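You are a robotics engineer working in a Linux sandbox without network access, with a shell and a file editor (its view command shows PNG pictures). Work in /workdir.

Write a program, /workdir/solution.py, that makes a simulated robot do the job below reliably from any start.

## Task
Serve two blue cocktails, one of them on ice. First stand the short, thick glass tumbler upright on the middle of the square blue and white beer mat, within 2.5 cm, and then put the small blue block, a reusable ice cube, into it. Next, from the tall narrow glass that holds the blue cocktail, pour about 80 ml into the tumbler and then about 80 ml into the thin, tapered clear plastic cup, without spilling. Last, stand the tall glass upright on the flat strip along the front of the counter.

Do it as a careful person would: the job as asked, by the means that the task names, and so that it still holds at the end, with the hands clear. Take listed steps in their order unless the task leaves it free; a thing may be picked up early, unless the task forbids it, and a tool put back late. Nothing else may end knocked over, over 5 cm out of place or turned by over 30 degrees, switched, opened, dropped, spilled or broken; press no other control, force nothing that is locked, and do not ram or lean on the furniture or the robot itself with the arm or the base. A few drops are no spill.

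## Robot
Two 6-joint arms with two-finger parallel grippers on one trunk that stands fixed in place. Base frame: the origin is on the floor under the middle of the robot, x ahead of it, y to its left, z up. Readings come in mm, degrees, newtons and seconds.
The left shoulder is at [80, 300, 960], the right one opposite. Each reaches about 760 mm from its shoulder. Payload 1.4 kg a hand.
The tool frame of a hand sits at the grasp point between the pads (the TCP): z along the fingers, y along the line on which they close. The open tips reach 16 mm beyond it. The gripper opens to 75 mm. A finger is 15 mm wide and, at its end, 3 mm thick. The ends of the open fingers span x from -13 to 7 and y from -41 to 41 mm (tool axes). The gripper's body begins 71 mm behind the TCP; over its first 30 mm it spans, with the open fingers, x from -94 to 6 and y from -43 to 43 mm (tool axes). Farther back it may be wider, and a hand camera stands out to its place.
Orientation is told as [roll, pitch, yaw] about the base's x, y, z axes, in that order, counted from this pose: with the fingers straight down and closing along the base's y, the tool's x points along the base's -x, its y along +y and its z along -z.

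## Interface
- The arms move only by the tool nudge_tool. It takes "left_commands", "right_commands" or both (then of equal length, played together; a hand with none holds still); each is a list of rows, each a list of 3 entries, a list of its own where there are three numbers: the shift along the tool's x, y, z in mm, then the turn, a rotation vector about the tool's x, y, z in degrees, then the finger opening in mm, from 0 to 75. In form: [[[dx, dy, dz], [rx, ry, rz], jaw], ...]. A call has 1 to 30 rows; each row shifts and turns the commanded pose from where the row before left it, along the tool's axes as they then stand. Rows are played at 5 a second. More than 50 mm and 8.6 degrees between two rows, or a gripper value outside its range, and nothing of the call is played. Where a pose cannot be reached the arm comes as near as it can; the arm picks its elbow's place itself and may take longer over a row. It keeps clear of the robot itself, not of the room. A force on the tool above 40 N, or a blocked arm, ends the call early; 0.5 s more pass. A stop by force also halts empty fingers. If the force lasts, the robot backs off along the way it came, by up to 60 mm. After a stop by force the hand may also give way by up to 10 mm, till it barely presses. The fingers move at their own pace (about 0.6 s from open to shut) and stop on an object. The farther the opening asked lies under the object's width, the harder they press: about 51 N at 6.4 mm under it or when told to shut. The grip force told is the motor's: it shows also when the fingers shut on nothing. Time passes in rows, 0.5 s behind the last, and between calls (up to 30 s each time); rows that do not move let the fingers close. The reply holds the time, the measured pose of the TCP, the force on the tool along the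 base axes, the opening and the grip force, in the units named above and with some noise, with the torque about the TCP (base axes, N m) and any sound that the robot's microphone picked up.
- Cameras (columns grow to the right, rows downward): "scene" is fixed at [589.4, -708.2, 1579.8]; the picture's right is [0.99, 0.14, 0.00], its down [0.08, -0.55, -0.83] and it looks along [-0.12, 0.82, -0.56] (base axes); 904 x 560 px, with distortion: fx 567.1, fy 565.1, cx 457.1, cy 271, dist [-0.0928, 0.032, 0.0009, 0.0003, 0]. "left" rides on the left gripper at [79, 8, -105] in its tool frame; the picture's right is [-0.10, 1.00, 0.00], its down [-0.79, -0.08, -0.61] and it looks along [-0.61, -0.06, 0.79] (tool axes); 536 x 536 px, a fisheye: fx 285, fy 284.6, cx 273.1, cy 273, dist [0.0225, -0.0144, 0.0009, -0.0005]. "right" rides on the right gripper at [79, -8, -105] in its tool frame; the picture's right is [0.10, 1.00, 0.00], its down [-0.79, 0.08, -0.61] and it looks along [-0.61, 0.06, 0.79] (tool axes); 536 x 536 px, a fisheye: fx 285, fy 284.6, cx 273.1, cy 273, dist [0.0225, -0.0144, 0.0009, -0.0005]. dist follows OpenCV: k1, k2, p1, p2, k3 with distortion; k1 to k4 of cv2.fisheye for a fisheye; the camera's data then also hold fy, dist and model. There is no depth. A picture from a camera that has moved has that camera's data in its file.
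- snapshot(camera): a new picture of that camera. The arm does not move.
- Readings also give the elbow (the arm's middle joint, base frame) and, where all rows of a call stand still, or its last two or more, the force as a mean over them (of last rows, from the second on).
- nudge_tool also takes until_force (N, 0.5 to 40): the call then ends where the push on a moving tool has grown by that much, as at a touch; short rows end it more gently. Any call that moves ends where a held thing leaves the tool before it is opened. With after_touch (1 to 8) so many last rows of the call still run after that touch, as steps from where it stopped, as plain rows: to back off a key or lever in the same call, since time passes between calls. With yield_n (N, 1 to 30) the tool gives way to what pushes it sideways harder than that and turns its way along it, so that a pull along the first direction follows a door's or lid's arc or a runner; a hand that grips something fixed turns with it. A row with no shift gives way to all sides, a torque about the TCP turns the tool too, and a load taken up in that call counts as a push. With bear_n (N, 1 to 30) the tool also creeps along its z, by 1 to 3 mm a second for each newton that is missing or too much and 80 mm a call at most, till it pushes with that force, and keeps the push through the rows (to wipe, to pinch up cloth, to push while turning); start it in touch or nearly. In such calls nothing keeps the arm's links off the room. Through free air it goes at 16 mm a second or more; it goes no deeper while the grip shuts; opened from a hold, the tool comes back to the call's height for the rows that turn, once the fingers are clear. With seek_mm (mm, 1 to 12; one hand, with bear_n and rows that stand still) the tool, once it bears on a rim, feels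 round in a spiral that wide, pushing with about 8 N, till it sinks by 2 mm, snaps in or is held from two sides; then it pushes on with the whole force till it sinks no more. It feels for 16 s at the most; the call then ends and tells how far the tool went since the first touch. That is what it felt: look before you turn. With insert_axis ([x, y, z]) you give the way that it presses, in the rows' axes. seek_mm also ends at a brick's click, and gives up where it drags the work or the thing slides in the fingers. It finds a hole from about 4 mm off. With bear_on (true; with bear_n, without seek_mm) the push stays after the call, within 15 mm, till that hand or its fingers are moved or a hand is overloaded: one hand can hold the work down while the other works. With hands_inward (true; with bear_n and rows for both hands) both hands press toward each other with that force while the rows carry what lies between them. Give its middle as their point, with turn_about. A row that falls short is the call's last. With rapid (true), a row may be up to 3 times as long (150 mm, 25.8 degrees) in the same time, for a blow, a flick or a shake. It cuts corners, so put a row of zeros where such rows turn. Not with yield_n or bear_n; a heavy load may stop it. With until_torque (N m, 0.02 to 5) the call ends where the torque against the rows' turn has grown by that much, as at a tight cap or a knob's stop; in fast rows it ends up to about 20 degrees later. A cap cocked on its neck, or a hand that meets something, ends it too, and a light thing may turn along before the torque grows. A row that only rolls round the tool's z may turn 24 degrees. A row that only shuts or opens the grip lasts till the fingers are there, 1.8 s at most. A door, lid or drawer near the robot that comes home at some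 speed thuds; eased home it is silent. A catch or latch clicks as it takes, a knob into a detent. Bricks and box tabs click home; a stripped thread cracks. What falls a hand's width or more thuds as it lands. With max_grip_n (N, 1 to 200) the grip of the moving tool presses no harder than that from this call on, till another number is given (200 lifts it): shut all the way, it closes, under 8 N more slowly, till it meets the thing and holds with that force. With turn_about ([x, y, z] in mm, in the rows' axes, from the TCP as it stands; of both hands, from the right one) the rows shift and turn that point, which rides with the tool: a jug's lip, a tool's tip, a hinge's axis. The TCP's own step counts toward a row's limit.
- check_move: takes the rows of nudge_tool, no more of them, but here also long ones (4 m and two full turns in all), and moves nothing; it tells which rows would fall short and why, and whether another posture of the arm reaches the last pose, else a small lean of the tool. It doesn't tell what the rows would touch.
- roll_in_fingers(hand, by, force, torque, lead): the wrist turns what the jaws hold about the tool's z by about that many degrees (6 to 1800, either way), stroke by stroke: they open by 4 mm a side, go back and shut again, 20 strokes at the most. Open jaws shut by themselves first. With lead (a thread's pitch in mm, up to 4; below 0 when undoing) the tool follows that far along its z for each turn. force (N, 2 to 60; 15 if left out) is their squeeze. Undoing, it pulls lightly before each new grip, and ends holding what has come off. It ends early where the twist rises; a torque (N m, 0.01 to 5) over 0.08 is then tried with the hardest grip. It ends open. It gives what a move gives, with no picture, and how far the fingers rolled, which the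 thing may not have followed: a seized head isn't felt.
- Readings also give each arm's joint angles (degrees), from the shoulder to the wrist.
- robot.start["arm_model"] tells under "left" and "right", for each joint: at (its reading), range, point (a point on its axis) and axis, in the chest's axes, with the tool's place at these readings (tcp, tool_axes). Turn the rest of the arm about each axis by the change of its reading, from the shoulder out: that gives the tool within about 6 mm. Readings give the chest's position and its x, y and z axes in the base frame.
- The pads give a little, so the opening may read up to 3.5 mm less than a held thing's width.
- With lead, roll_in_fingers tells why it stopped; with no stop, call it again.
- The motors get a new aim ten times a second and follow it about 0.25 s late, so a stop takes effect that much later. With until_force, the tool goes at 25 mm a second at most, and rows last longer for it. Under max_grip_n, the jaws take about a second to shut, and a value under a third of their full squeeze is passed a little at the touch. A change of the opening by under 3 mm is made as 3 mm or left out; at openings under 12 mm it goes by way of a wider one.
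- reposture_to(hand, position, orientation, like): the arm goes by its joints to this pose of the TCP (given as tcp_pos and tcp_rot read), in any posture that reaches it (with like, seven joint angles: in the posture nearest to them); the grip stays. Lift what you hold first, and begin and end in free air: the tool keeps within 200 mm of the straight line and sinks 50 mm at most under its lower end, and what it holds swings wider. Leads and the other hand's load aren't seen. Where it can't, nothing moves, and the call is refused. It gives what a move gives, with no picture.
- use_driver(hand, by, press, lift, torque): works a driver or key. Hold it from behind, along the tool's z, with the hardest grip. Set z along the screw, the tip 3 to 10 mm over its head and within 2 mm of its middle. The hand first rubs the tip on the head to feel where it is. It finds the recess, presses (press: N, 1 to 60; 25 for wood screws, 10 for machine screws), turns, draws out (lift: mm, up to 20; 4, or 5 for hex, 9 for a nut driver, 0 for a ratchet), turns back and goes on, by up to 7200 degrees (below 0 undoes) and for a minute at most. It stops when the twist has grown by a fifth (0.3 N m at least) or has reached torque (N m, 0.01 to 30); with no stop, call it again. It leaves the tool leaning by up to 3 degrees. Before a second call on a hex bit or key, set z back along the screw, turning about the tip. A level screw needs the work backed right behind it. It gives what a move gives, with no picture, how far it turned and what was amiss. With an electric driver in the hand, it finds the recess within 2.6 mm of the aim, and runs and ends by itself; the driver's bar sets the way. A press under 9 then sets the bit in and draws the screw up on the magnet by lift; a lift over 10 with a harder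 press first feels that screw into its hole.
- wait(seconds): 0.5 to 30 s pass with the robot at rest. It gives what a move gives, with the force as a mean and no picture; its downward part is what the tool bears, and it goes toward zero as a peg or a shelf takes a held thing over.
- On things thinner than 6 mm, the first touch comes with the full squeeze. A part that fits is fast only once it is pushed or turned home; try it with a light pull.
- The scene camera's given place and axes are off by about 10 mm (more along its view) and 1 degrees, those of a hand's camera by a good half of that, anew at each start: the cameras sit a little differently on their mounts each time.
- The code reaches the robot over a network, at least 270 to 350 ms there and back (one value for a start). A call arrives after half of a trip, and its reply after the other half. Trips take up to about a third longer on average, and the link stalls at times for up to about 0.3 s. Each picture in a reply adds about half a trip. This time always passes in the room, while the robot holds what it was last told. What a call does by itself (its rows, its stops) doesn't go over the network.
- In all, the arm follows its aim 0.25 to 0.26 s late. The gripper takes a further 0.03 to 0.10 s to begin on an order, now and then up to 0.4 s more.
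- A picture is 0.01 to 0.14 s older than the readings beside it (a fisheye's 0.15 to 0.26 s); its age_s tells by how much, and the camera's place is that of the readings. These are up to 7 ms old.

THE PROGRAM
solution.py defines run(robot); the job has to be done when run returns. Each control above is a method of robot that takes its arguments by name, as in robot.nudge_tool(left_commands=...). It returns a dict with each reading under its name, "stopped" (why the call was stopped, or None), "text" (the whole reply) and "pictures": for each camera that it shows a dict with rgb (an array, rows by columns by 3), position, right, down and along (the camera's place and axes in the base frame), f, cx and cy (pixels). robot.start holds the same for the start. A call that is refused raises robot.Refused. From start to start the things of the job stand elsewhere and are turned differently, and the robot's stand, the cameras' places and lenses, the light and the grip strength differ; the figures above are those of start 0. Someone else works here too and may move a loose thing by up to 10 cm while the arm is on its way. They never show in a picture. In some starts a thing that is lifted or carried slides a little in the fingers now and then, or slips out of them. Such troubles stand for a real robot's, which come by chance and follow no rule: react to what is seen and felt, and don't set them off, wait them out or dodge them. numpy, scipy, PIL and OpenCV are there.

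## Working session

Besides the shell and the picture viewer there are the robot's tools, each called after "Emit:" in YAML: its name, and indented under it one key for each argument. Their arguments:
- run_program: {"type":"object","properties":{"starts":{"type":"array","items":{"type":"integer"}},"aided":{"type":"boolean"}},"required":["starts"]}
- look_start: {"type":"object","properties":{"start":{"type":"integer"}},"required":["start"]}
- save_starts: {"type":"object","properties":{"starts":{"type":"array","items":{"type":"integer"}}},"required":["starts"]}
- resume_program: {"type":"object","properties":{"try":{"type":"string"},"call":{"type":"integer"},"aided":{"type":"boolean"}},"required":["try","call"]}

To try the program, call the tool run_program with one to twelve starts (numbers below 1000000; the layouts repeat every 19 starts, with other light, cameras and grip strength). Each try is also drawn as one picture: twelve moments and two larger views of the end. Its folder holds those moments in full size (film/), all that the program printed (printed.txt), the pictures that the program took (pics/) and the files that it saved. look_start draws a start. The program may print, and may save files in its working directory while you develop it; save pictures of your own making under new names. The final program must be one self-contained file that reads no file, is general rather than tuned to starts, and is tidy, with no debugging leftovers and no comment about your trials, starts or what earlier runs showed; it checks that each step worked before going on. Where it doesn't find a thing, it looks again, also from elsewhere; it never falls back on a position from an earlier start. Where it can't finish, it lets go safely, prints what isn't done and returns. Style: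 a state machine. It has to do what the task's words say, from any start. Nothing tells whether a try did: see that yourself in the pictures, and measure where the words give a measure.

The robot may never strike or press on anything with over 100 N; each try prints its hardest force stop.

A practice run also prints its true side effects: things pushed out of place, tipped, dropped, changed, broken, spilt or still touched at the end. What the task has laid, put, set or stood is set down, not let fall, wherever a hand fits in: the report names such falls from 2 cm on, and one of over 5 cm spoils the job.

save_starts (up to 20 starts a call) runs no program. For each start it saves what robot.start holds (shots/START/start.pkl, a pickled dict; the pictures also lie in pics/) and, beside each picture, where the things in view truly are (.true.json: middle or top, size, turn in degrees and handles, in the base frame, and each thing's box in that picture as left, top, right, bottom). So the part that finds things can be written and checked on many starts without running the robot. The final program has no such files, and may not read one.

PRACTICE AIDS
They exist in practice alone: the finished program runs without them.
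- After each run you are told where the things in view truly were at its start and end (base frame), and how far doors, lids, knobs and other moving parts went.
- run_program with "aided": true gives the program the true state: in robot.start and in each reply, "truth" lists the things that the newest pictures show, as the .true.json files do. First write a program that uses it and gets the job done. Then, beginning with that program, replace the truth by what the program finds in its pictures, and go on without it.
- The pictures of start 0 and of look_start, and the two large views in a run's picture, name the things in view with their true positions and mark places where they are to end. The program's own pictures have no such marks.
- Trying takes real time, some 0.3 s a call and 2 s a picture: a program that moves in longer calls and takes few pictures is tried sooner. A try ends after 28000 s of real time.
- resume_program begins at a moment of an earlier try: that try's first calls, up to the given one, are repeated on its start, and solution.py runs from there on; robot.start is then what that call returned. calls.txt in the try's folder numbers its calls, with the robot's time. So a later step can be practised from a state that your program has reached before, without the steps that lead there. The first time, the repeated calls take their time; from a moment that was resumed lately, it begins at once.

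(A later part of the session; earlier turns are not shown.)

Emit:
run_program:
  starts: [12008,12011,12013,12014,12016,12017,12018,12020,12022,12023,12024,12026]

```text
start 12008: the program ran to its end; ended at 407 s after 178 calls; force stops 0; side effects: none; picture: runs/033_start12008/film.png
truly, at the start (base frame, mm): tumbler middle [488.0, 273.0, 946.0], turned -110.0 degrees; beer mat middle [515.0, -81.0, 901.0], turned 162.0 degrees; small block middle [526.0, 64.0, 922.0], turned 73.0 degrees; tall glass middle [598.0, -195.0, 975.0], turned -97.0 degrees; plastic cup middle [700.0, -205.0, 933.0], turned -90.0 degrees; counter front strip top [510.0, 200.0, 900.0], turned -90.0 degrees; third lane key middle [403.0, 286.0, 775.0], slid to -0.0 (shut 0.0, open 5.0); fifth lane key middle [403.0, -205.0, 775.0], slid to -0.0 (shut 0.0, open 5.0); sixth lane key middle [403.0, -448.0, 775.0], slid to -0.0 (shut 0.0, open 5.0); second lane key middle [403.0, 521.0, 775.0], slid to -0.0 (shut 0.0, open 5.0); fourth lane key middle [403.0, 43.0, 775.0], slid to -0.0 (shut 0.0, open 5.0); fifth cup carrier middle [701.0, -205.0, 886.0], slid to 334.8 (shut 0.0, open 335.0)
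truly, at the end (base frame, mm): tumbler middle [516.0, -83.0, 948.0], turned 180.0 degrees; beer mat middle [515.0, -81.0, 901.0], turned 162.0 degrees; small block middle [517.0, -83.0, 936.0], turned 50.0 degrees; tall glass middle [555.0, -295.0, 975.0], turned -128.0 degrees; plastic cup middle [701.0, -204.0, 933.0], turned -91.0 degrees; counter front strip top [510.0, 200.0, 900.0], turned -90.0 degrees; sixth lane key middle [403.0, -448.0, 775.0], slid to -0.0 (shut 0.0, open 5.0); third lane key middle [403.0, 286.0, 775.0], slid to -0.0 (shut 0.0, open 5.0); second lane key middle [403.0, 521.0, 775.0], slid to -0.0 (shut 0.0, open 5.0); fifth lane key middle [403.0, -205.0, 775.0], slid to -0.0 (shut 0.0, open 5.0)
truly, parts that move: third lane key slides from 0 (shut) to 5 (open) mm: -0 at the start, -0 to -0 on the way, -0 at the end; fifth lane key slides from 0 (shut) to 5 (open) mm: -0 at the start, -0 to -0 on the way, -0 at the end; sixth lane key slides from 0 (shut) to 5 (open) mm: -0 at the start, -0 to -0 on the way, -0 at the end; second lane key slides from 0 (shut) to 5 (open) mm: -0 at the start, -0 to -0 on the way, -0 at the end; fourth lane key slides from 0 (shut) to 5 (open) mm: -0 at the start, -0 to -0 on the way, -0 at the end; fifth cup carrier slides from 0 (shut) to 335 (open) mm: 334.8 at the start, 334.8 to 334.8 on the way, 334.8 at the end; first lane key slides from 0 (shut) to 5 (open) mm: -0 at the start, -0 to -0 on the way, -0 at the end; sixth cup carrier slides from 0 (shut) to 377 (open) mm: 0 at the start, 0 to 0 on the way, 0 at the end
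Poured into the tumbler: 74 ml
Poured into the cup: 87 ml

start 12011: the program ran to its end; ended at 323 s after 139 calls; force stops 0; side effects: none; picture: runs/033_start12011/film.png
truly, at the start (base frame, mm): tumbler middle [580.0, -33.0, 946.0], turned 65.0 degrees; beer mat middle [598.0, -153.0, 901.0], turned -112.0 degrees; small block middle [428.0, -219.0, 922.0], turned -167.0 degrees; tall glass middle [526.0, -380.0, 975.0], turned 35.0 degrees; plastic cup middle [700.0, -355.0, 933.0], turned -90.0 degrees; counter front strip top [510.0, 50.0, 900.0], turned -90.0 degrees; fifth lane key middle [403.0, -355.0, 775.0], slid to -0.0 (shut 0.0, open 5.0); second lane key middle [403.0, 371.0, 775.0], slid to -0.0 (shut 0.0, open 5.0); third lane key middle [403.0, 136.0, 775.0], slid to -0.0 (shut 0.0, open 5.0); fourth lane key middle [403.0, -107.0, 775.0], slid to -0.0 (shut 0.0, open 5.0); sixth lane key middle [403.0, -598.0, 775.0], slid to -0.0 (shut 0.0, open 5.0); first lane key middle [403.0, 612.0, 775.0], slid to -0.0 (shut 0.0, open 5.0); fifth cup carrier middle [701.0, -355.0, 886.0], slid to 334.8 (shut 0.0, open 335.0)
truly, at the end (base frame, mm): tumbler middle [598.0, -154.0, 948.0], turned 76.0 degrees; beer mat middle [598.0, -153.0, 901.0], turned -112.0 degrees; tall glass middle [536.0, -424.0, 975.0], turned 15.0 degrees; plastic cup middle [700.0, -353.0, 933.0], turned -90.0 degrees; counter front strip top [510.0, 50.0, 900.0], turned -90.0 degrees; fifth lane key middle [403.0, -355.0, 775.0], slid to -0.0 (shut 0.0, open 5.0); second lane key middle [403.0, 371.0, 775.0], slid to -0.0 (shut 0.0, open 5.0); sixth lane key middle [403.0, -598.0, 775.0], slid to -0.0 (shut 0.0, open 5.0); third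 lane key middle [403.0, 136.0, 775.0], slid to -0.0 (shut 0.0, open 5.0); first lane key middle [403.0, 612.0, 775.0], slid to -0.0 (shut 0.0, open 5.0); fourth lane key middle [403.0, -107.0, 775.0], slid to -0.0 (shut 0.0, open 5.0); fifth cup carrier middle [701.0, -355.0, 886.0], slid to 334.8 (shut 0.0, open 335.0)
truly, parts that move: fifth lane key slides from 0 (shut) to 5 (open) mm: -0 at the start, -0 to -0 on the way, -0 at the end; second lane key slides from 0 (shut) to 5 (open) mm: -0 at the start, -0 to -0 on the way, -0 at the end; third lane key slides from 0 (shut) to 5 (open) mm: -0 at the start, -0 to -0 on the way, -0 at the end; fourth lane key slides from 0 (shut) to 5 (open) mm: -0 at the start, -0 to -0 on the way, -0 at the end; sixth lane key slides from 0 (shut) to 5 (open) mm: -0 at the start, -0 to -0 on the way, -0 at the end; first lane key slides from 0 (shut) to 5 (open) mm: -0 at the start, -0 to -0 on the way, -0 at the end; fifth cup carrier slides from 0 (shut) to 335 (open) mm: 334.8 at the start, 334.8 to 334.8 on the way, 334.8 at the end; fourth cup carrier slides from 0 (shut) to 319 (open) mm: 0 at the start, 0 to 0 on the way, 0 at the end
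Poured into the tumbler: 85 ml
Poured into the cup: 75 ml

start 12013: the program ran to its end; ended at 324 s after 138 calls; force stops 0; side effects: none; picture: runs/033_start12013/film.png
truly, at the start (base frame, mm): tumbler middle [589.0, 22.0, 946.0], turned 175.0 degrees; beer mat middle [449.0, -241.0, 901.0], turned 87.0 degrees; small block middle [454.0, -112.0, 922.0], turned -47.0 degrees; tall glass middle [621.0, -466.0, 975.0], turned 131.0 degrees; plastic cup middle [700.0, -305.0, 933.0], turned -90.0 degrees; counter front strip top [510.0, 100.0, 900.0], turned -90.0 degrees; fifth lane key middle [403.0, -305.0, 775.0], slid to -0.0 (shut 0.0, open 5.0); third lane key middle [403.0, 186.0, 775.0], slid to -0.0 (shut 0.0, open 5.0); second lane key middle [403.0, 421.0, 775.0], slid to -0.0 (shut 0.0, open 5.0); sixth lane key middle [403.0, -548.0, 775.0], slid to -0.0 (shut 0.0, open 5.0); fourth lane key middle [403.0, -57.0, 775.0], slid to -0.0 (shut 0.0, open 5.0); first lane key middle [403.0, 662.0, 775.0], slid to -0.0 (shut 0.0, open 5.0); fifth cup carrier middle [701.0, -305.0, 886.0], slid to 334.8 (shut 0.0, open 335.0)
truly, at the end (base frame, mm): tumbler middle [442.0, -241.0, 948.0], turned 132.0 degrees; beer mat middle [449.0, -241.0, 901.0], turned 86.0 degrees; small block middle [443.0, -241.0, 936.0], turned -82.0 degrees; tall glass middle [550.0, -389.0, 975.0], turned 107.0 degrees; plastic cup middle [700.0, -303.0, 933.0], turned -90.0 degrees; counter front strip top [510.0, 100.0, 900.0], turned -90.0 degrees; fifth lane key middle [403.0, -305.0, 775.0], slid to -0.0 (shut 0.0, open 5.0); second lane key middle [403.0, 421.0, 775.0], slid to -0.0 (shut 0.0, open 5.0); third lane key middle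 [403.0, 186.0, 775.0], slid to -0.0 (shut 0.0, open 5.0); sixth lane key middle [403.0, -548.0, 775.0], slid to -0.0 (shut 0.0, open 5.0); first lane key middle [403.0, 662.0, 775.0], slid to -0.0 (shut 0.0, open 5.0); fifth cup carrier middle [701.0, -305.0, 886.0], slid to 334.8 (shut 0.0, open 335.0); fourth lane key middle [403.0, -57.0, 775.0], slid to -0.0 (shut 0.0, open 5.0)
truly, parts that move: fifth lane key slides from 0 (shut) to 5 (open) mm: -0 at the start, -0 to -0 on the way, -0 at the end; third lane key slides from 0 (shut) to 5 (open) mm: -0 at the start, -0 to -0 on the way, -0 at the end; second lane key slides from 0 (shut) to 5 (open) mm: -0 at the start, -0 to -0 on the way, -0 at the end; sixth lane key slides from 0 (shut) to 5 (open) mm: -0 at the start, -0 to -0 on the way, -0 at the end; fourth lane key slides from 0 (shut) to 5 (open) mm: -0 at the start, -0 to -0 on the way, -0 at the end; first lane key slides from 0 (shut) to 5 (open) mm: -0 at the start, -0 to -0 on the way, -0 at the end; fifth cup carrier slides from 0 (shut) to 335 (open) mm: 334.8 at the start, 334.8 to 334.8 on the way, 334.8 at the end; fourth cup carrier slides from 0 (shut) to 319 (open) mm: 0 at the start, 0 to 0 on the way, 0 at the end
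Poured into the tumbler: 73 ml
Poured into the cup: 79 ml

start 12014: the program ran to its end; ended at 341 s after 148 calls; force stops 0; side effects: none; picture: runs/033_start12014/film.png
truly, at the start (base frame, mm): tumbler middle [580.0, 238.0, 946.0], turned -51.0 degrees; beer mat middle [621.0, -45.0, 901.0], turned 125.0 degrees; small block middle [460.0, 74.0, 922.0], turned 81.0 degrees; tall glass middle [505.0, -168.0, 975.0], turned 85.0 degrees; plastic cup middle [700.0, -205.0, 933.0], turned -90.0 degrees; counter front strip top [510.0, 200.0, 900.0], turned -90.0 degrees; third lane key middle [403.0, 286.0, 775.0], slid to -0.0 (shut 0.0, open 5.0); fifth lane key middle [403.0, -205.0, 775.0], slid to -0.0 (shut 0.0, open 5.0); sixth lane key middle [403.0, -448.0, 775.0], slid to -0.0 (shut 0.0, open 5.0); second lane key middle [403.0, 521.0, 775.0], slid to -0.0 (shut 0.0, open 5.0); fourth lane key middle [403.0, 43.0, 775.0], slid to -0.0 (shut 0.0, open 5.0); fifth cup carrier middle [701.0, -205.0, 886.0], slid to 334.8 (shut 0.0, open 335.0)
truly, at the end (base frame, mm): tumbler middle [625.0, -45.0, 948.0], turned -105.0 degrees; beer mat middle [621.0, -45.0, 901.0], turned 125.0 degrees; tall glass middle [549.0, -294.0, 975.0], turned 78.0 degrees; plastic cup middle [700.0, -203.0, 933.0], turned -90.0 degrees; counter front strip top [510.0, 200.0, 900.0], turned -90.0 degrees; sixth lane key middle [403.0, -448.0, 775.0], slid to -0.0 (shut 0.0, open 5.0); fifth lane key middle [403.0, -205.0, 775.0], slid to -0.0 (shut 0.0, open 5.0); fifth cup carrier middle [701.0, -205.0, 886.0], slid to 334.8 (shut 0.0, open 335.0)
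truly, parts that move: third lane key slides from 0 (shut) to 5 (open) mm: -0 at the start, -0 to -0 on the way, -0 at the end; fifth lane key slides from 0 (shut) to 5 (open) mm: -0 at the start, -0 to -0 on the way, -0 at the end; sixth lane key slides from 0 (shut) to 5 (open) mm: -0 at the start, -0 to -0 on the way, -0 at the end; second lane key slides from 0 (shut) to 5 (open) mm: -0 at the start, -0 to -0 on the way, -0 at the end; fourth lane key slides from 0 (shut) to 5 (open) mm: -0 at the start, -0 to -0 on the way, -0 at the end; fifth cup carrier slides from 0 (shut) to 335 (open) mm: 334.8 at the start, 334.8 to 334.8 on the way, 334.8 at the end; fourth cup carrier slides from 0 (shut) to 319 (open) mm: 0 at the start, 0 to 0 on the way, 0 at the end; sixth cup carrier slides from 0 (shut) to 377 (open) mm: 0 at the start, 0 to 0 on the way, 0 at the end
Poured into the tumbler: 81 ml
Poured into the cup: 75 ml

start 12016: the program ran to its end; ended at 338 s after 144 calls; force stops 0; side effects: none; picture: runs/033_start12016/film.png
truly, at the start (base frame, mm): tumbler middle [507.0, 293.0, 946.0], turned -108.0 degrees; beer mat middle [625.0, 74.0, 901.0], turned -111.0 degrees; small block middle [405.0, 222.0, 922.0], turned -81.0 degrees; tall glass middle [517.0, -165.0, 975.0], turned 86.0 degrees; plastic cup middle [700.0, -305.0, 933.0], turned -90.0 degrees; counter front strip top [510.0, 100.0, 900.0], turned -90.0 degrees; fifth lane key middle [403.0, -305.0, 775.0], slid to -0.0 (shut 0.0, open 5.0); second lane key middle [403.0, 421.0, 775.0], slid to -0.0 (shut 0.0, open 5.0); third lane key middle [403.0, 186.0, 775.0], slid to -0.0 (shut 0.0, open 5.0); fourth lane key middle [403.0, -57.0, 775.0], slid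 to -0.0 (shut 0.0, open 5.0); sixth lane key middle [403.0, -548.0, 775.0], slid to -0.0 (shut 0.0, open 5.0); first lane key middle [403.0, 662.0, 775.0], slid to -0.0 (shut 0.0, open 5.0); fifth cup carrier middle [701.0, -305.0, 886.0], slid to 334.8 (shut 0.0, open 335.0)
truly, at the end (base frame, mm): tumbler middle [618.0, 79.0, 948.0], turned -159.0 degrees; beer mat middle [625.0, 74.0, 901.0], turned -111.0 degrees; small block middle [618.0, 79.0, 936.0], turned -21.0 degrees; tall glass middle [544.0, -382.0, 975.0], turned 90.0 degrees; plastic cup middle [700.0, -304.0, 933.0], turned -91.0 degrees; counter front strip top [510.0, 100.0, 900.0], turned -90.0 degrees; fifth lane key middle [403.0, -305.0, 775.0], slid to -0.0 (shut 0.0, open 5.0); sixth lane key middle [403.0, -548.0, 775.0], slid to -0.0 (shut 0.0, open 5.0); third lane key middle [403.0, 186.0, 775.0], slid to -0.0 (shut 0.0, open 5.0); fourth lane key middle [403.0, -57.0, 775.0], slid to -0.0 (shut 0.0, open 5.0); fifth cup carrier middle [701.0, -305.0, 886.0], slid to 334.8 (shut 0.0, open 335.0)
truly, parts that move: fifth lane key slides from 0 (shut) to 5 (open) mm: -0 at the start, -0 to -0 on the way, -0 at the end; second lane key slides from 0 (shut) to 5 (open) mm: -0 at the start, -0 to -0 on the way, -0 at the end; third lane key slides from 0 (shut) to 5 (open) mm: -0 at the start, -0 to -0 on the way, -0 at the end; fourth lane key slides from 0 (shut) to 5 (open) mm: -0 at the start, -0 to -0 on the way, -0 at the end; sixth lane key slides from 0 (shut) to 5 (open) mm: -0 at the start, -0 to -0 on the way, -0 at the end; first lane key slides from 0 (shut) to 5 (open) mm: -0 at the start, -0 to -0 on the way, -0 at the end; fifth cup carrier slides from 0 (shut) to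 335 (open) mm: 334.8 at the start, 334.8 to 334.8 on the way, 334.8 at the end; third cup carrier slides from 0 (shut) to 318 (open) mm: 0 at the start, 0 to 0 on the way, 0 at the end
Poured into the tumbler: 86 ml
Poured into the cup: 87 ml

start 12017: the program ran to its end; ended at 334 s after 143 calls; force stops 0; side effects: none; picture: runs/033_start12017/film.png
truly, at the start (base frame, mm): tumbler middle [498.0, 126.0, 946.0], turned 1.0 degrees; beer mat middle [528.0, -72.0, 901.0], turned -103.0 degrees; small block middle [513.0, 22.0, 922.0], turned -4.0 degrees; tall glass middle [589.0, -229.0, 975.0], turned 127.0 degrees; plastic cup middle [700.0, -255.0, 933.0], turned -90.0 degrees; counter front strip top [510.0, 150.0, 900.0], turned -90.0 degrees; fifth lane key middle [403.0, -255.0, 775.0], slid to -0.0 (shut 0.0, open 5.0); third lane key middle [403.0, 236.0, 775.0], slid to -0.0 (shut 0.0, open 5.0); second lane key middle [403.0, 471.0, 775.0], slid to -0.0 (shut 0.0, open 5.0); sixth lane key middle [403.0, -498.0, 775.0], slid to -0.0 (shut 0.0, open 5.0); fourth lane key middle [403.0, -7.0, 775.0], slid to -0.0 (shut 0.0, open 5.0); fifth cup carrier middle [701.0, -255.0, 886.0], slid to 334.8 (shut 0.0, open 335.0); first lane key middle [403.0, 712.0, 775.0], slid to -0.0 (shut 0.0, open 5.0)
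truly, at the end (base frame, mm): tumbler middle [527.0, -74.0, 948.0], turned -13.0 degrees; beer mat middle [528.0, -72.0, 901.0], turned -103.0 degrees; tall glass middle [513.0, -209.0, 975.0], turned 145.0 degrees; plastic cup middle [702.0, -257.0, 933.0], turned -90.0 degrees; counter front strip top [510.0, 150.0, 900.0], turned -90.0 degrees; fifth lane key middle [403.0, -255.0, 775.0], slid to -0.0 (shut 0.0, open 5.0); sixth lane key middle [403.0, -498.0, 775.0], slid to -0.0 (shut 0.0, open 5.0); fifth cup carrier middle [701.0, -255.0, 886.0], slid to 334.8 (shut 0.0, open 335.0)
truly, parts that move: fifth lane key slides from 0 (shut) to 5 (open) mm: -0 at the start, -0 to -0 on the way, -0 at the end; third lane key slides from 0 (shut) to 5 (open) mm: -0 at the start, -0 to -0 on the way, -0 at the end; second lane key slides from 0 (shut) to 5 (open) mm: -0 at the start, -0 to -0 on the way, -0 at the end; sixth lane key slides from 0 (shut) to 5 (open) mm: -0 at the start, -0 to -0 on the way, -0 at the end; fourth lane key slides from 0 (shut) to 5 (open) mm: -0 at the start, -0 to -0 on the way, -0 at the end; fifth cup carrier slides from 0 (shut) to 335 (open) mm: 334.8 at the start, 334.8 to 334.8 on the way, 334.8 at the end; first lane key slides from 0 (shut) to 5 (open) mm: -0 at the start, -0 to -0 on the way, -0 at the end; fourth cup carrier slides from 0 (shut) to 319 (open) mm: 0 at the start, 0 to 0 on the way, 0 at the end
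Poured into the tumbler: 81 ml
Poured into the cup: 82 ml

start 12018: the program ran to its end; ended at 357 s after 155 calls; force stops 0; side effects: none; picture: runs/033_start12018/film.png
truly, at the start (base frame, mm): tumbler middle [600.0, 243.0, 946.0], turned -43.0 degrees; beer mat middle [543.0, 113.0, 901.0], turned 174.0 degrees; small block middle [436.0, 240.0, 922.0], turned -60.0 degrees; tall glass middle [420.0, -33.0, 975.0], turned 103.0 degrees; plastic cup middle [700.0, -305.0, 933.0], turned -90.0 degrees; counter front strip top [510.0, 100.0, 900.0], turned -90.0 degrees; fifth lane key middle [403.0, -305.0, 775.0], slid to -0.0 (shut 0.0, open 5.0); third lane key middle [403.0, 186.0, 775.0], slid to -0.0 (shut 0.0, open 5.0); second lane key middle [403.0, 421.0, 775.0], slid to -0.0 (shut 0.0, open 5.0); fourth lane key middle [403.0, -57.0, 775.0], slid to -0.0 (shut 0.0, open 5.0); sixth lane key middle [403.0, -548.0, 775.0], slid to -0.0 (shut 0.0, open 5.0); first lane key middle [403.0, 662.0, 775.0], slid to -0.0 (shut 0.0, open 5.0); fifth cup carrier middle [701.0, -305.0, 886.0], slid to 334.8 (shut 0.0, open 335.0)
truly, at the end (base frame, mm): tumbler middle [539.0, 111.0, 948.0], turned -86.0 degrees; beer mat middle [543.0, 113.0, 901.0], turned 174.0 degrees; small block middle [540.0, 111.0, 936.0], turned -20.0 degrees; tall glass middle [524.0, -366.0, 975.0], turned 93.0 degrees; plastic cup middle [700.0, -303.0, 933.0], turned -89.0 degrees; counter front strip top [510.0, 100.0, 900.0], turned -90.0 degrees; fifth lane key middle [403.0, -305.0, 775.0], slid to -0.0 (shut 0.0, open 5.0); sixth lane key middle [403.0, -548.0, 775.0], slid to -0.0 (shut 0.0, open 5.0); third lane key middle [403.0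, 186.0, 775.0], slid to -0.0 (shut 0.0, open 5.0); fifth cup carrier middle [701.0, -305.0, 886.0], slid to 334.8 (shut 0.0, open 335.0); fourth lane key middle [403.0, -57.0, 775.0], slid to -0.0 (shut 0.0, open 5.0)
truly, parts that move: fifth lane key slides from 0 (shut) to 5 (open) mm: -0 at the start, -0 to -0 on the way, -0 at the end; third lane key slides from 0 (shut) to 5 (open) mm: -0 at the start, -0 to -0 on the way, -0 at the end; second lane key slides from 0 (shut) to 5 (open) mm: -0 at the start, -0 to -0 on the way, -0 at the end; fourth lane key slides from 0 (shut) to 5 (open) mm: -0 at the start, -0 to -0 on the way, -0 at the end; sixth lane key slides from 0 (shut) to 5 (open) mm: -0 at the start, -0 to -0 on the way, -0 at the end; first lane key slides from 0 (shut) to 5 (open) mm: -0 at the start, -0 to -0 on the way, -0 at the end; fifth cup carrier slides from 0 (shut) to 335 (open) mm: 334.8 at the start, 334.8 to 334.8 on the way, 334.8 at the end; sixth cup carrier slides from 0 (shut) to 377 (open) mm: 0 at the start, 0 to 0 on the way, 0 at the end
Poured into the tumbler: 82 ml
Poured into the cup: 73 ml

start 12020: the program ran to its end; ended at 345 s after 145 calls; force stops 0; side effects: none; picture: runs/033_start12020/film.png
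truly, at the start (base frame, mm): tumbler middle [458.0, 192.0, 946.0], turned -11.0 degrees; beer mat middle [497.0, -107.0, 901.0], turned -93.0 degrees; small block middle [454.0, 39.0, 922.0], turned 146.0 degrees; tall glass middle [491.0, -251.0, 975.0], turned 2.0 degrees; plastic cup middle [700.0, -255.0, 933.0], turned -90.0 degrees; counter front strip top [510.0, 150.0, 900.0], turned -90.0 degrees; fifth lane key middle [403.0, -255.0, 775.0], slid to -0.0 (shut 0.0, open 5.0); third lane key middle [403.0, 236.0, 775.0], slid to -0.0 (shut 0.0, open 5.0); second lane key middle [403.0, 471.0, 775.0], slid to -0.0 (shut 0.0, open 5.0); sixth lane key middle [403.0, -498.0, 775.0], slid to -0.0 (shut 0.0, open 5.0); fourth lane key middle [403.0, -7.0, 775.0], slid to -0.0 (shut 0.0, open 5.0); fifth cup carrier middle [701.0, -255.0, 886.0], slid to 334.8 (shut 0.0, open 335.0); first lane key middle [403.0, 712.0, 775.0], slid to -0.0 (shut 0.0, open 5.0)
truly, at the end (base frame, mm): tumbler middle [500.0, -116.0, 948.0], turned -83.0 degrees; beer mat middle [499.0, -114.0, 901.0], turned -93.0 degrees; tall glass middle [501.0, -327.0, 975.0], turned -7.0 degrees; plastic cup middle [700.0, -253.0, 933.0], turned -88.0 degrees; counter front strip top [510.0, 150.0, 900.0], turned -90.0 degrees; fifth lane key middle [403.0, -255.0, 775.0], slid to -0.0 (shut 0.0, open 5.0); sixth lane key middle [403.0, -498.0, 775.0], slid to -0.0 (shut 0.0, open 5.0); fifth cup carrier middle [701.0, -255.0, 886.0], slid to 334.8 (shut 0.0, open 335.0)
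truly, parts that move: fifth lane key slides from 0 (shut) to 5 (open) mm: -0 at the start, -0 to -0 on the way, -0 at the end; third lane key slides from 0 (shut) to 5 (open) mm: -0 at the start, -0 to -0 on the way, -0 at the end; second lane key slides from 0 (shut) to 5 (open) mm: -0 at the start, -0 to -0 on the way, -0 at the end; sixth lane key slides from 0 (shut) to 5 (open) mm: -0 at the start, -0 to -0 on the way, -0 at the end; fourth lane key slides from 0 (shut) to 5 (open) mm: -0 at the start, -0 to -0 on the way, -0 at the end; fifth cup carrier slides from 0 (shut) to 335 (open) mm: 334.8 at the start, 334.8 to 334.8 on the way, 334.8 at the end; first lane key slides from 0 (shut) to 5 (open) mm: -0 at the start, -0 to -0 on the way, -0 at the end; sixth cup carrier slides from 0 (shut) to 377 (open) mm: 0 at the start, 0 to 0 on the way, 0 at the end
Poured into the tumbler: 81 ml
Poured into the cup: 83 ml

start 12022: the program ran to its end; ended at 456 s after 200 calls; force stops 0; side effects: none; picture: runs/033_start12022/film.png
truly, at the start (base frame, mm): tumbler middle [604.0, 99.0, 946.0], turned 27.0 degrees; beer mat middle [509.0, -51.0, 901.0], turned 177.0 degrees; small block middle [421.0, 172.0, 922.0], turned 21.0 degrees; tall glass middle [422.0, -181.0, 975.0], turned 113.0 degrees; plastic cup middle [700.0, -205.0, 933.0], turned -90.0 degrees; counter front strip top [510.0, 200.0, 900.0], turned -90.0 degrees; third lane key middle [403.0, 286.0, 775.0], slid to -0.0 (shut 0.0, open 5.0); fifth lane key middle [403.0, -205.0, 775.0], slid to -0.0 (shut 0.0, open 5.0); sixth lane key middle [403.0, -448.0, 775.0], slid to -0.0 (shut 0.0, open 5.0); second lane key middle [403.0, 521.0, 775.0], slid to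 -0.0 (shut 0.0, open 5.0); fourth lane key middle [403.0, 43.0, 775.0], slid to -0.0 (shut 0.0, open 5.0); fifth cup carrier middle [701.0, -205.0, 886.0], slid to 334.8 (shut 0.0, open 335.0)
truly, at the end (base frame, mm): tumbler middle [512.0, -57.0, 948.0], turned -15.0 degrees; beer mat middle [509.0, -51.0, 901.0], turned 177.0 degrees; small block middle [512.0, -57.0, 936.0], turned 51.0 degrees; tall glass middle [509.0, -297.0, 975.0], turned 109.0 degrees; plastic cup middle [700.0, -203.0, 933.0], turned -89.0 degrees; counter front strip top [510.0, 200.0, 900.0], turned -90.0 degrees; third lane key middle [403.0, 286.0, 775.0], slid to -0.0 (shut 0.0, open 5.0); sixth lane key middle [403.0, -448.0, 775.0], slid to -0.0 (shut 0.0, open 5.0); second lane key middle [403.0, 521.0, 775.0], slid to -0.0 (shut 0.0, open 5.0); fifth lane key middle [403.0, -205.0, 775.0], slid to -0.0 (shut 0.0, open 5.0); fifth cup carrier middle [701.0, -205.0, 886.0], slid to 334.8 (shut 0.0, open 335.0)
truly, parts that move: third lane key slides from 0 (shut) to 5 (open) mm: -0 at the start, -0 to -0 on the way, -0 at the end; fifth lane key slides from 0 (shut) to 5 (open) mm: -0 at the start, -0 to -0 on the way, -0 at the end; sixth lane key slides from 0 (shut) to 5 (open) mm: -0 at the start, -0 to -0 on the way, -0 at the end; second lane key slides from 0 (shut) to 5 (open) mm: -0 at the start, -0 to -0 on the way, -0 at the end; fourth lane key slides from 0 (shut) to 5 (open) mm: -0 at the start, -0 to -0 on the way, -0 at the end; fifth cup carrier slides from 0 (shut) to 335 (open) mm: 334.8 at the start, 334.8 to 334.8 on the way, 334.8 at the end; fourth cup carrier slides from 0 (shut) to 319 (open) mm: 0 at the start, 0 to 0 on the way, 0 at the end;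 sixth cup carrier slides from 0 (shut) to 377 (open) mm: 0 at the start, 0 to 0 on the way, 0 at the end
Poured into the tumbler: 78 ml
Poured into the cup: 84 ml

start 12023: the program ran to its end; ended at 451 s after 198 calls; force stops 0; side effects: none; picture: runs/033_start12023/film.png
truly, at the start (base frame, mm): tumbler middle [602.0, 187.0, 946.0], turned 28.0 degrees; beer mat middle [597.0, 12.0, 901.0], turned -176.0 degrees; small block middle [476.0, 92.0, 922.0], turned -26.0 degrees; tall glass middle [459.0, -1.0, 975.0], turned 139.0 degrees; plastic cup middle [700.0, -305.0, 933.0], turned -90.0 degrees; counter front strip top [510.0, 100.0, 900.0], turned -90.0 degrees; fifth lane key middle [403.0, -305.0, 775.0], slid to -0.0 (shut 0.0, open 5.0); third lane key middle [403.0, 186.0, 775.0], slid to -0.0 (shut 0.0, open 5.0); second lane key middle [403.0, 421.0, 775.0], slid to -0.0 (shut 0.0, open 5.0); fourth lane key middle [403.0, -57.0, 775.0], slid to -0.0 (shut 0.0, open 5.0); sixth lane key middle [403.0, -548.0, 775.0], slid to -0.0 (shut 0.0, open 5.0); first lane key middle [403.0, 662.0, 775.0], slid to -0.0 (shut 0.0, open 5.0); fifth cup carrier middle [701.0, -305.0, 886.0], slid to 334.8 (shut 0.0, open 335.0)
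truly, at the end (base frame, mm): tumbler middle [598.0, 8.0, 948.0], turned -19.0 degrees; beer mat middle [597.0, 12.0, 901.0], turned -176.0 degrees; tall glass middle [535.0, -366.0, 975.0], turned 119.0 degrees; plastic cup middle [700.0, -303.0, 933.0], turned -90.0 degrees; counter front strip top [510.0, 100.0, 900.0], turned -90.0 degrees; second lane key middle [403.0, 421.0, 775.0], slid to -0.0 (shut 0.0, open 5.0); fifth lane key middle [403.0, -305.0, 775.0], slid to -0.0 (shut 0.0, open 5.0); third lane key middle [403.0, 186.0, 775.0], slid to -0.0 (shut 0.0, open 5.0); sixth lane key middle [403.0, -548.0, 775.0], slid to -0.0 (shut 0.0, open 5.0); first lane key middle [403.0, 662.0, 775.0], slid to -0.0 (shut 0.0, open 5.0); fifth cup carrier middle [701.0, -305.0, 886.0], slid to 334.8 (shut 0.0, open 335.0); fourth lane key middle [403.0, -57.0, 775.0], slid to -0.0 (shut 0.0, open 5.0)
truly, parts that move: fifth lane key slides from 0 (shut) to 5 (open) mm: -0 at the start, -0 to -0 on the way, -0 at the end; third lane key slides from 0 (shut) to 5 (open) mm: -0 at the start, -0 to -0 on the way, -0 at the end; second lane key slides from 0 (shut) to 5 (open) mm: -0 at the start, -0 to -0 on the way, -0 at the end; fourth lane key slides from 0 (shut) to 5 (open) mm: -0 at the start, -0 to -0 on the way, -0 at the end; sixth lane key slides from 0 (shut) to 5 (open) mm: -0 at the start, -0 to -0 on the way, -0 at the end; first lane key slides from 0 (shut) to 5 (open) mm: -0 at the start, -0 to -0 on the way, -0 at the end; fifth cup carrier slides from 0 (shut) to 335 (open) mm: 334.8 at the start, 334.8 to 334.8 on the way, 334.8 at the end; third cup carrier slides from 0 (shut) to 318 (open) mm: 0 at the start, 0 to 0 on the way, 0 at the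 end
Setback: the left hand was stopped: stopped in row 11 (left hand): the held thing left the tool; the commanded pose is now the measured one
Poured into the tumbler: 90 ml
Poured into the cup: 76 ml

start 12024: the program ran to its end; ended at 451 s after 193 calls; force stops 0; side effects: none; picture: runs/033_start12024/film.png
truly, at the start (base frame, mm): tumbler middle [602.0, 145.0, 946.0], turned -146.0 degrees; beer mat middle [458.0, -142.0, 901.0], turned -89.0 degrees; small block middle [498.0, 82.0, 922.0], turned 57.0 degrees; tall glass middle [600.0, -247.0, 975.0], turned -127.0 degrees; plastic cup middle [700.0, -105.0, 933.0], turned -90.0 degrees; counter front strip top [510.0, 300.0, 900.0], turned -90.0 degrees; sixth lane key middle [403.0, -348.0, 775.0], slid to -0.0 (shut 0.0, open 5.0); third lane key middle [403.0, 386.0, 775.0], slid to -0.0 (shut 0.0, open 5.0); fourth lane key middle [403.0, 143.0, 775.0], slid to -0.0 (shut 0.0, open 5.0); fifth lane key middle [403.0, -105.0, 775.0], slid to -0.0 (shut 0.0, open 5.0); second lane key middle [403.0, 621.0, 775.0], slid to -0.0 (shut 0.0, open 5.0); fifth cup carrier middle [701.0, -105.0, 886.0], slid to 334.8 (shut 0.0, open 335.0)
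truly, at the end (base frame, mm): tumbler middle [464.0, -143.0, 948.0], turned 155.0 degrees; beer mat middle [462.0, -140.0, 901.0], turned -89.0 degrees; tall glass middle [544.0, 1.0, 975.0], turned -147.0 degrees; plastic cup middle [701.0, -107.0, 933.0], turned -93.0 degrees; counter front strip top [510.0, 300.0, 900.0], turned -90.0 degrees; sixth lane key middle [403.0, -348.0, 775.0], slid to -0.0 (shut 0.0, open 5.0); third lane key middle [403.0, 386.0, 775.0], slid to -0.0 (shut 0.0, open 5.0); fourth lane key middle [403.0, 143.0, 775.0], slid to -0.0 (shut 0.0, open 5.0); fifth lane key middle [403.0, -105.0, 775.0], slid to -0.0 (shut 0.0, open 5.0)
truly, parts that move: sixth lane key slides from 0 (shut) to 5 (open) mm: -0 at the start, -0 to -0 on the way, -0 at the end; third lane key slides from 0 (shut) to 5 (open) mm: -0 at the start, -0 to -0 on the way, -0 at the end; fourth lane key slides from 0 (shut) to 5 (open) mm: -0 at the start, -0 to -0 on the way, -0 at the end; fifth lane key slides from 0 (shut) to 5 (open) mm: -0 at the start, -0 to -0 on the way, -0 at the end; second lane key slides from 0 (shut) to 5 (open) mm: -0 at the start, -0 to -0 on the way, -0 at the end; fifth cup carrier slides from 0 (shut) to 335 (open) mm: 334.8 at the start, 334.8 to 334.8 on the way, 334.8 at the end; fourth cup carrier slides from 0 (shut) to 319 (open) mm: 0 at the start, 0 to 0 on the way, 0 at the end; sixth cup carrier slides from 0 (shut) to 377 (open) mm: 0 at the start, 0 to 0 on the way, 0 at the end
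Poured into the tumbler: 73 ml
Poured into the cup: 78 ml

start 12026: the program ran to its end; ended at 503 s after 216 calls; force stops 0; side effects: none; picture: runs/033_start12026/film.png
truly, at the start (base frame, mm): tumbler middle [485.0, 86.0, 946.0], turned 155.0 degrees; beer mat middle [596.0, -48.0, 901.0], turned 105.0 degrees; small block middle [426.0, -49.0, 922.0], turned 56.0 degrees; tall glass middle [570.0, -196.0, 975.0], turned 93.0 degrees; plastic cup middle [700.0, -305.0, 933.0], turned -90.0 degrees; counter front strip top [510.0, 100.0, 900.0], turned -90.0 degrees; fifth lane key middle [403.0, -305.0, 775.0], slid to -0.0 (shut 0.0, open 5.0); third lane key middle [403.0, 186.0, 775.0], slid to -0.0 (shut 0.0, open 5.0); second lane key middle [403.0, 421.0, 775.0], slid to -0.0 (shut 0.0, open 5.0); fourth lane key middle [403.0, -57.0, 775.0], slid to -0.0 (shut 0.0, open 5.0); sixth lane key middle [403.0, -548.0, 775.0], slid to -0.0 (shut 0.0, open 5.0); first lane key middle [403.0, 662.0, 775.0], slid to -0.0 (shut 0.0, open 5.0); fifth cup carrier middle [701.0, -305.0, 886.0], slid to 334.8 (shut 0.0, open 335.0)
truly, at the end (base frame, mm): tumbler middle [597.0, -46.0, 948.0], turned 142.0 degrees; beer mat middle [597.0, -47.0, 901.0], turned 104.0 degrees; small block middle [597.0, -46.0, 936.0], turned 125.0 degrees; tall glass middle [545.0, -241.0, 975.0], turned 56.0 degrees; plastic cup middle [701.0, -307.0, 933.0], turned -89.0 degrees; counter front strip top [510.0, 100.0, 900.0], turned -90.0 degrees; fifth lane key middle [403.0, -305.0, 775.0], slid to -0.0 (shut 0.0, open 5.0); second lane key middle [403.0, 421.0, 775.0], slid to -0.0 (shut 0.0, open 5.0); sixth lane key middle [403.0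, -548.0, 775.0], slid to -0.0 (shut 0.0, open 5.0); third lane key middle [403.0, 186.0, 775.0], slid to -0.0 (shut 0.0, open 5.0); fifth cup carrier middle [701.0, -305.0, 886.0], slid to 334.8 (shut 0.0, open 335.0); first lane key middle [403.0, 662.0, 775.0], slid to -0.0 (shut 0.0, open 5.0); fourth lane key middle [403.0, -57.0, 775.0], slid to -0.0 (shut 0.0, open 5.0)
truly, parts that move: fifth lane key slides from 0 (shut) to 5 (open) mm: -0 at the start, -0 to -0 on the way, -0 at the end; third lane key slides from 0 (shut) to 5 (open) mm: -0 at the start, -0 to -0 on the way, -0 at the end; second lane key slides from 0 (shut) to 5 (open) mm: -0 at the start, -0 to -0 on the way, -0 at the end; fourth lane key slides from 0 (shut) to 5 (open) mm: -0 at the start, -0 to -0 on the way, -0 at the end; sixth lane key slides from 0 (shut) to 5 (open) mm: -0 at the start, -0 to -0 on the way, -0 at the end; first lane key slides from 0 (shut) to 5 (open) mm: -0 at the start, -0 to -0 on the way, -0 at the end; fifth cup carrier slides from 0 (shut) to 335 (open) mm: 334.8 at the start, 334.8 to 334.8 on the way, 334.8 at the end; fourth cup carrier slides from 0 (shut) to 319 (open) mm: 0 at the start, 0 to 0 on the way, 0 at the end
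Setback: the tumbler slid in the fingers
Poured into the tumbler: 84 ml
Poured into the cup: 74 ml
```

```bash
cd /workdir; cat dev/ends.py; python3 dev/ends.py runs/033_*; cat runs/033_start12023/printed.txt; grep -n "reposture" runs/033_start12023/calls.txt
```

```text
"""ends.py RUNS...: the last scene picture around the drinks"""
import sys,glob,json,re,os,numpy as np
sys.path.insert(0,'/workdir')
from PIL import Image, ImageDraw
import importlib.util
sp=importlib.util.spec_from_file_location('s','/workdir/solution.py'); m=importlib.util.module_from_spec(sp); sys.dont_write_bytecode=True; sp.loader.exec_module(m)
runs=sys.argv[1:]; W,H=384,330; im=Image.new('RGB',(4*W,(len(runs)+3)//4*H))
for i,r in enumerate(runs):
    f=sorted(glob.glob(r+'/pics/*scene.png'))[-1]; a=Image.open(f).convert('RGB'); j=json.load(open(f[:-4]+'.json')); j['rgb']=np.array(a); v=m.View(j)
    sights=[(s,m.find(v,s,m.WORK_AREA,(0,),40)) for s in (m.TUMBLER,)]
    t=sights[0][1][0].place[:3]
    px=v.project(np.array([t+[0,0,40],[700,t[1]-120,930]])); c=px.mean(0)
    w=130; b=a.crop((int(c[0]-w),int(c[1]-w*H/W),int(c[0]+w),int(c[1]+w*H/W))).resize((W,H),Image.LANCZOS); ImageDraw.Draw(b).text((3,3),r[-4:],fill='red'); im.paste(b,(i%4*W,i//4*H))
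im.save('/tmp/a.png')
Setback: the left hand was stopped: stopped in row 11 (left hand): the held thing left the tool; the commanded pose is now the measured one
Poured into the tumbler: 90 ml
Poured into the cup: 76 ml
56:56 116.8 s reposture_to
```

View /tmp/a.png

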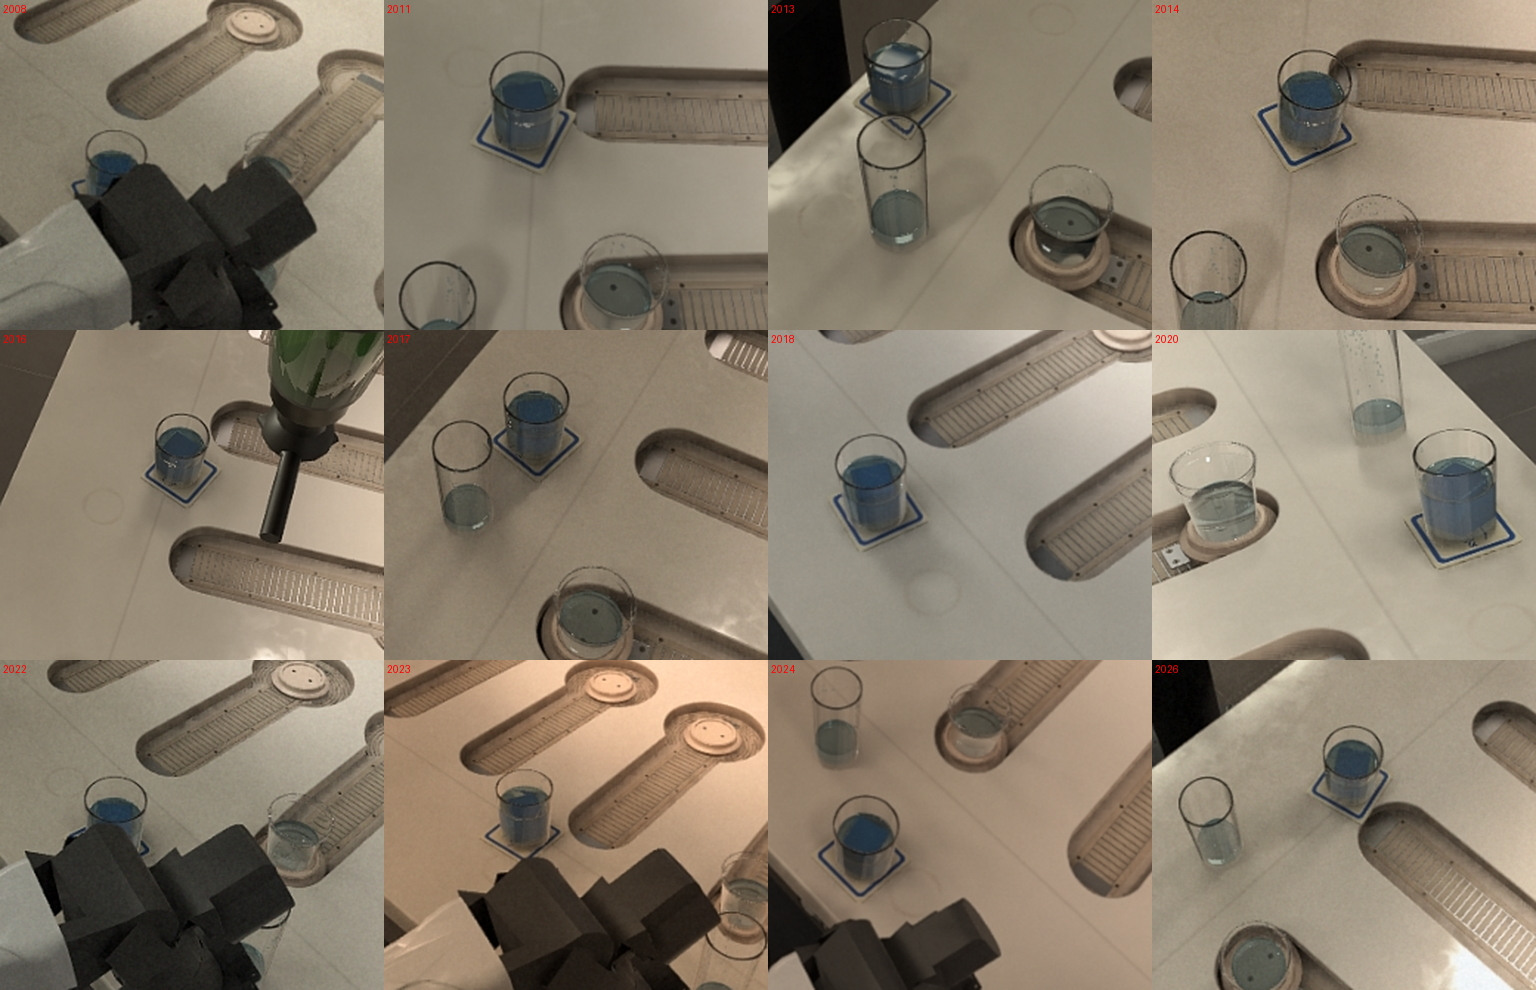

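View /workdir/runs/033_start12023/film.png

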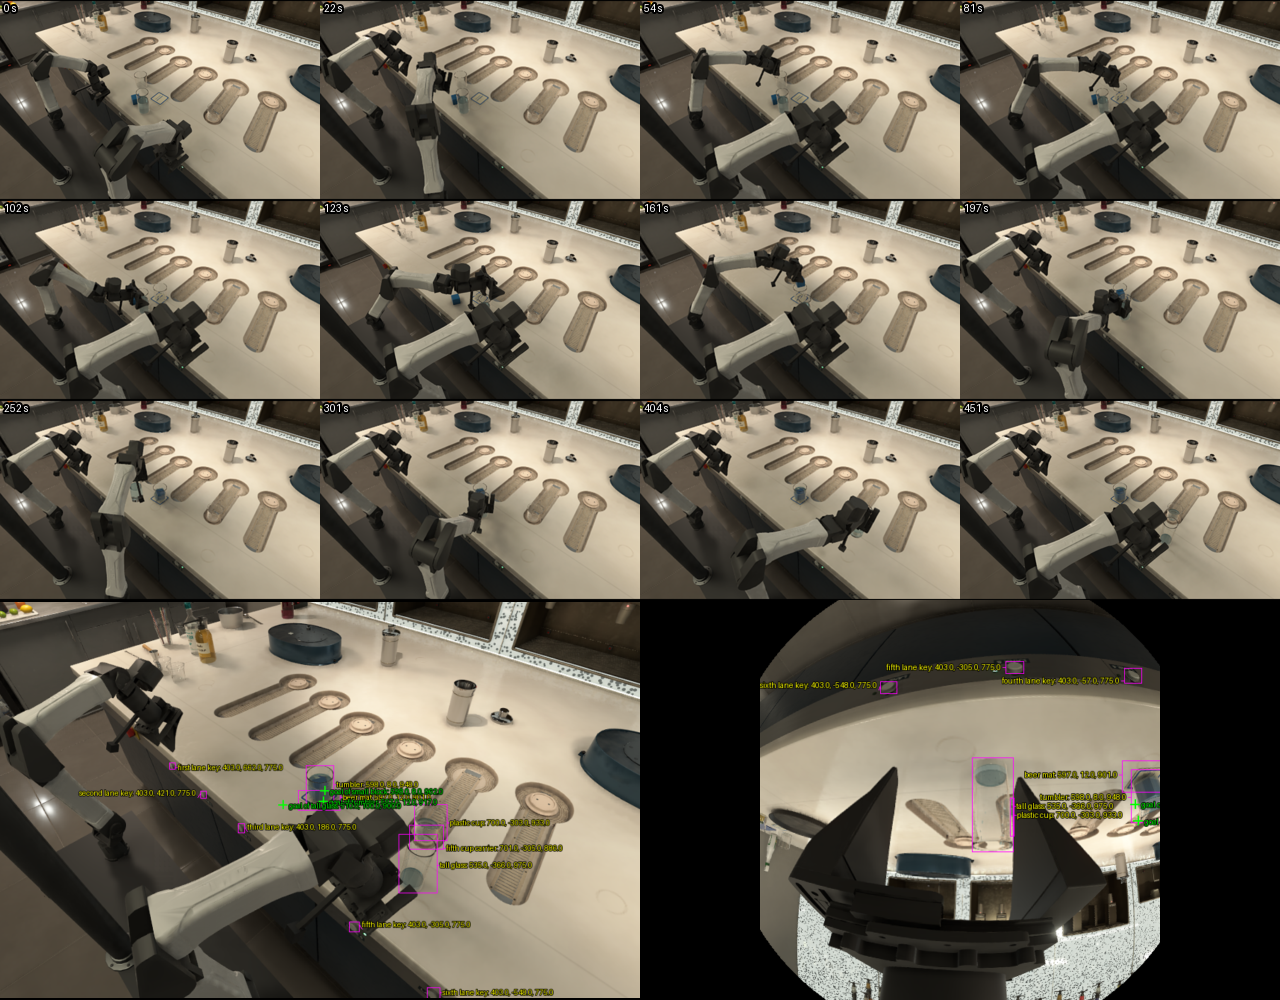

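```bash
cd /workdir; ls runs/033_start12023/pics | grep png | sed -n 16,28p | tr '\n' ' '; sed -n 48,62p runs/033_start12023/calls.txt | tr '\n' ';'; python3 - <<'E'
import glob
from PIL import Image, ImageDraw
im=Image.new('RGB',(1500,930+0))
for j,s in enumerate((12016,12018)):
    f=sorted(glob.glob(f'runs/033_start{s}/pics/*scene.png'))
    for i,g in enumerate((f[0],f[-1])):
        a=Image.open(g).convert('RGB').resize((750,465),Image.LANCZOS); ImageDraw.Draw(a).text((3,3),f'{s} {g[-13:]}',fill='red'); im.paste(a,(750*i,465*j))
im.save('/tmp/b.png')
E
python3 dev/mont.py 4 0.7 $(ls runs/033_start12023/pics/*left.png | awk -F/ '{n=substr($NF,1,3)+0; if(n>=55&&n<=85)print}')
```

```text
043_left.png 051_left.png 052_scene.png 055_left.png 059_left.png 068_left.png 077_scene.png 079_left.png 080_scene.png 083_left.png 087_left.png 093_left.png 097_left.png 48 98.5 s nudge_tool;49 100.2 s nudge_tool;50 101.8 s nudge_tool;51 103.6 s nudge_tool;52 108.3 s nudge_tool;53 108.6 s snapshot;54 112.1 s nudge_tool;55 115.7 s nudge_tool;56 116.8 s reposture_to;57 118.2 s wait;58 121.4 s nudge_tool;59 122.9 s nudge_tool;60 123.2 s snapshot;61 127.0 s nudge_tool;62 127.4 s snapshot;
```

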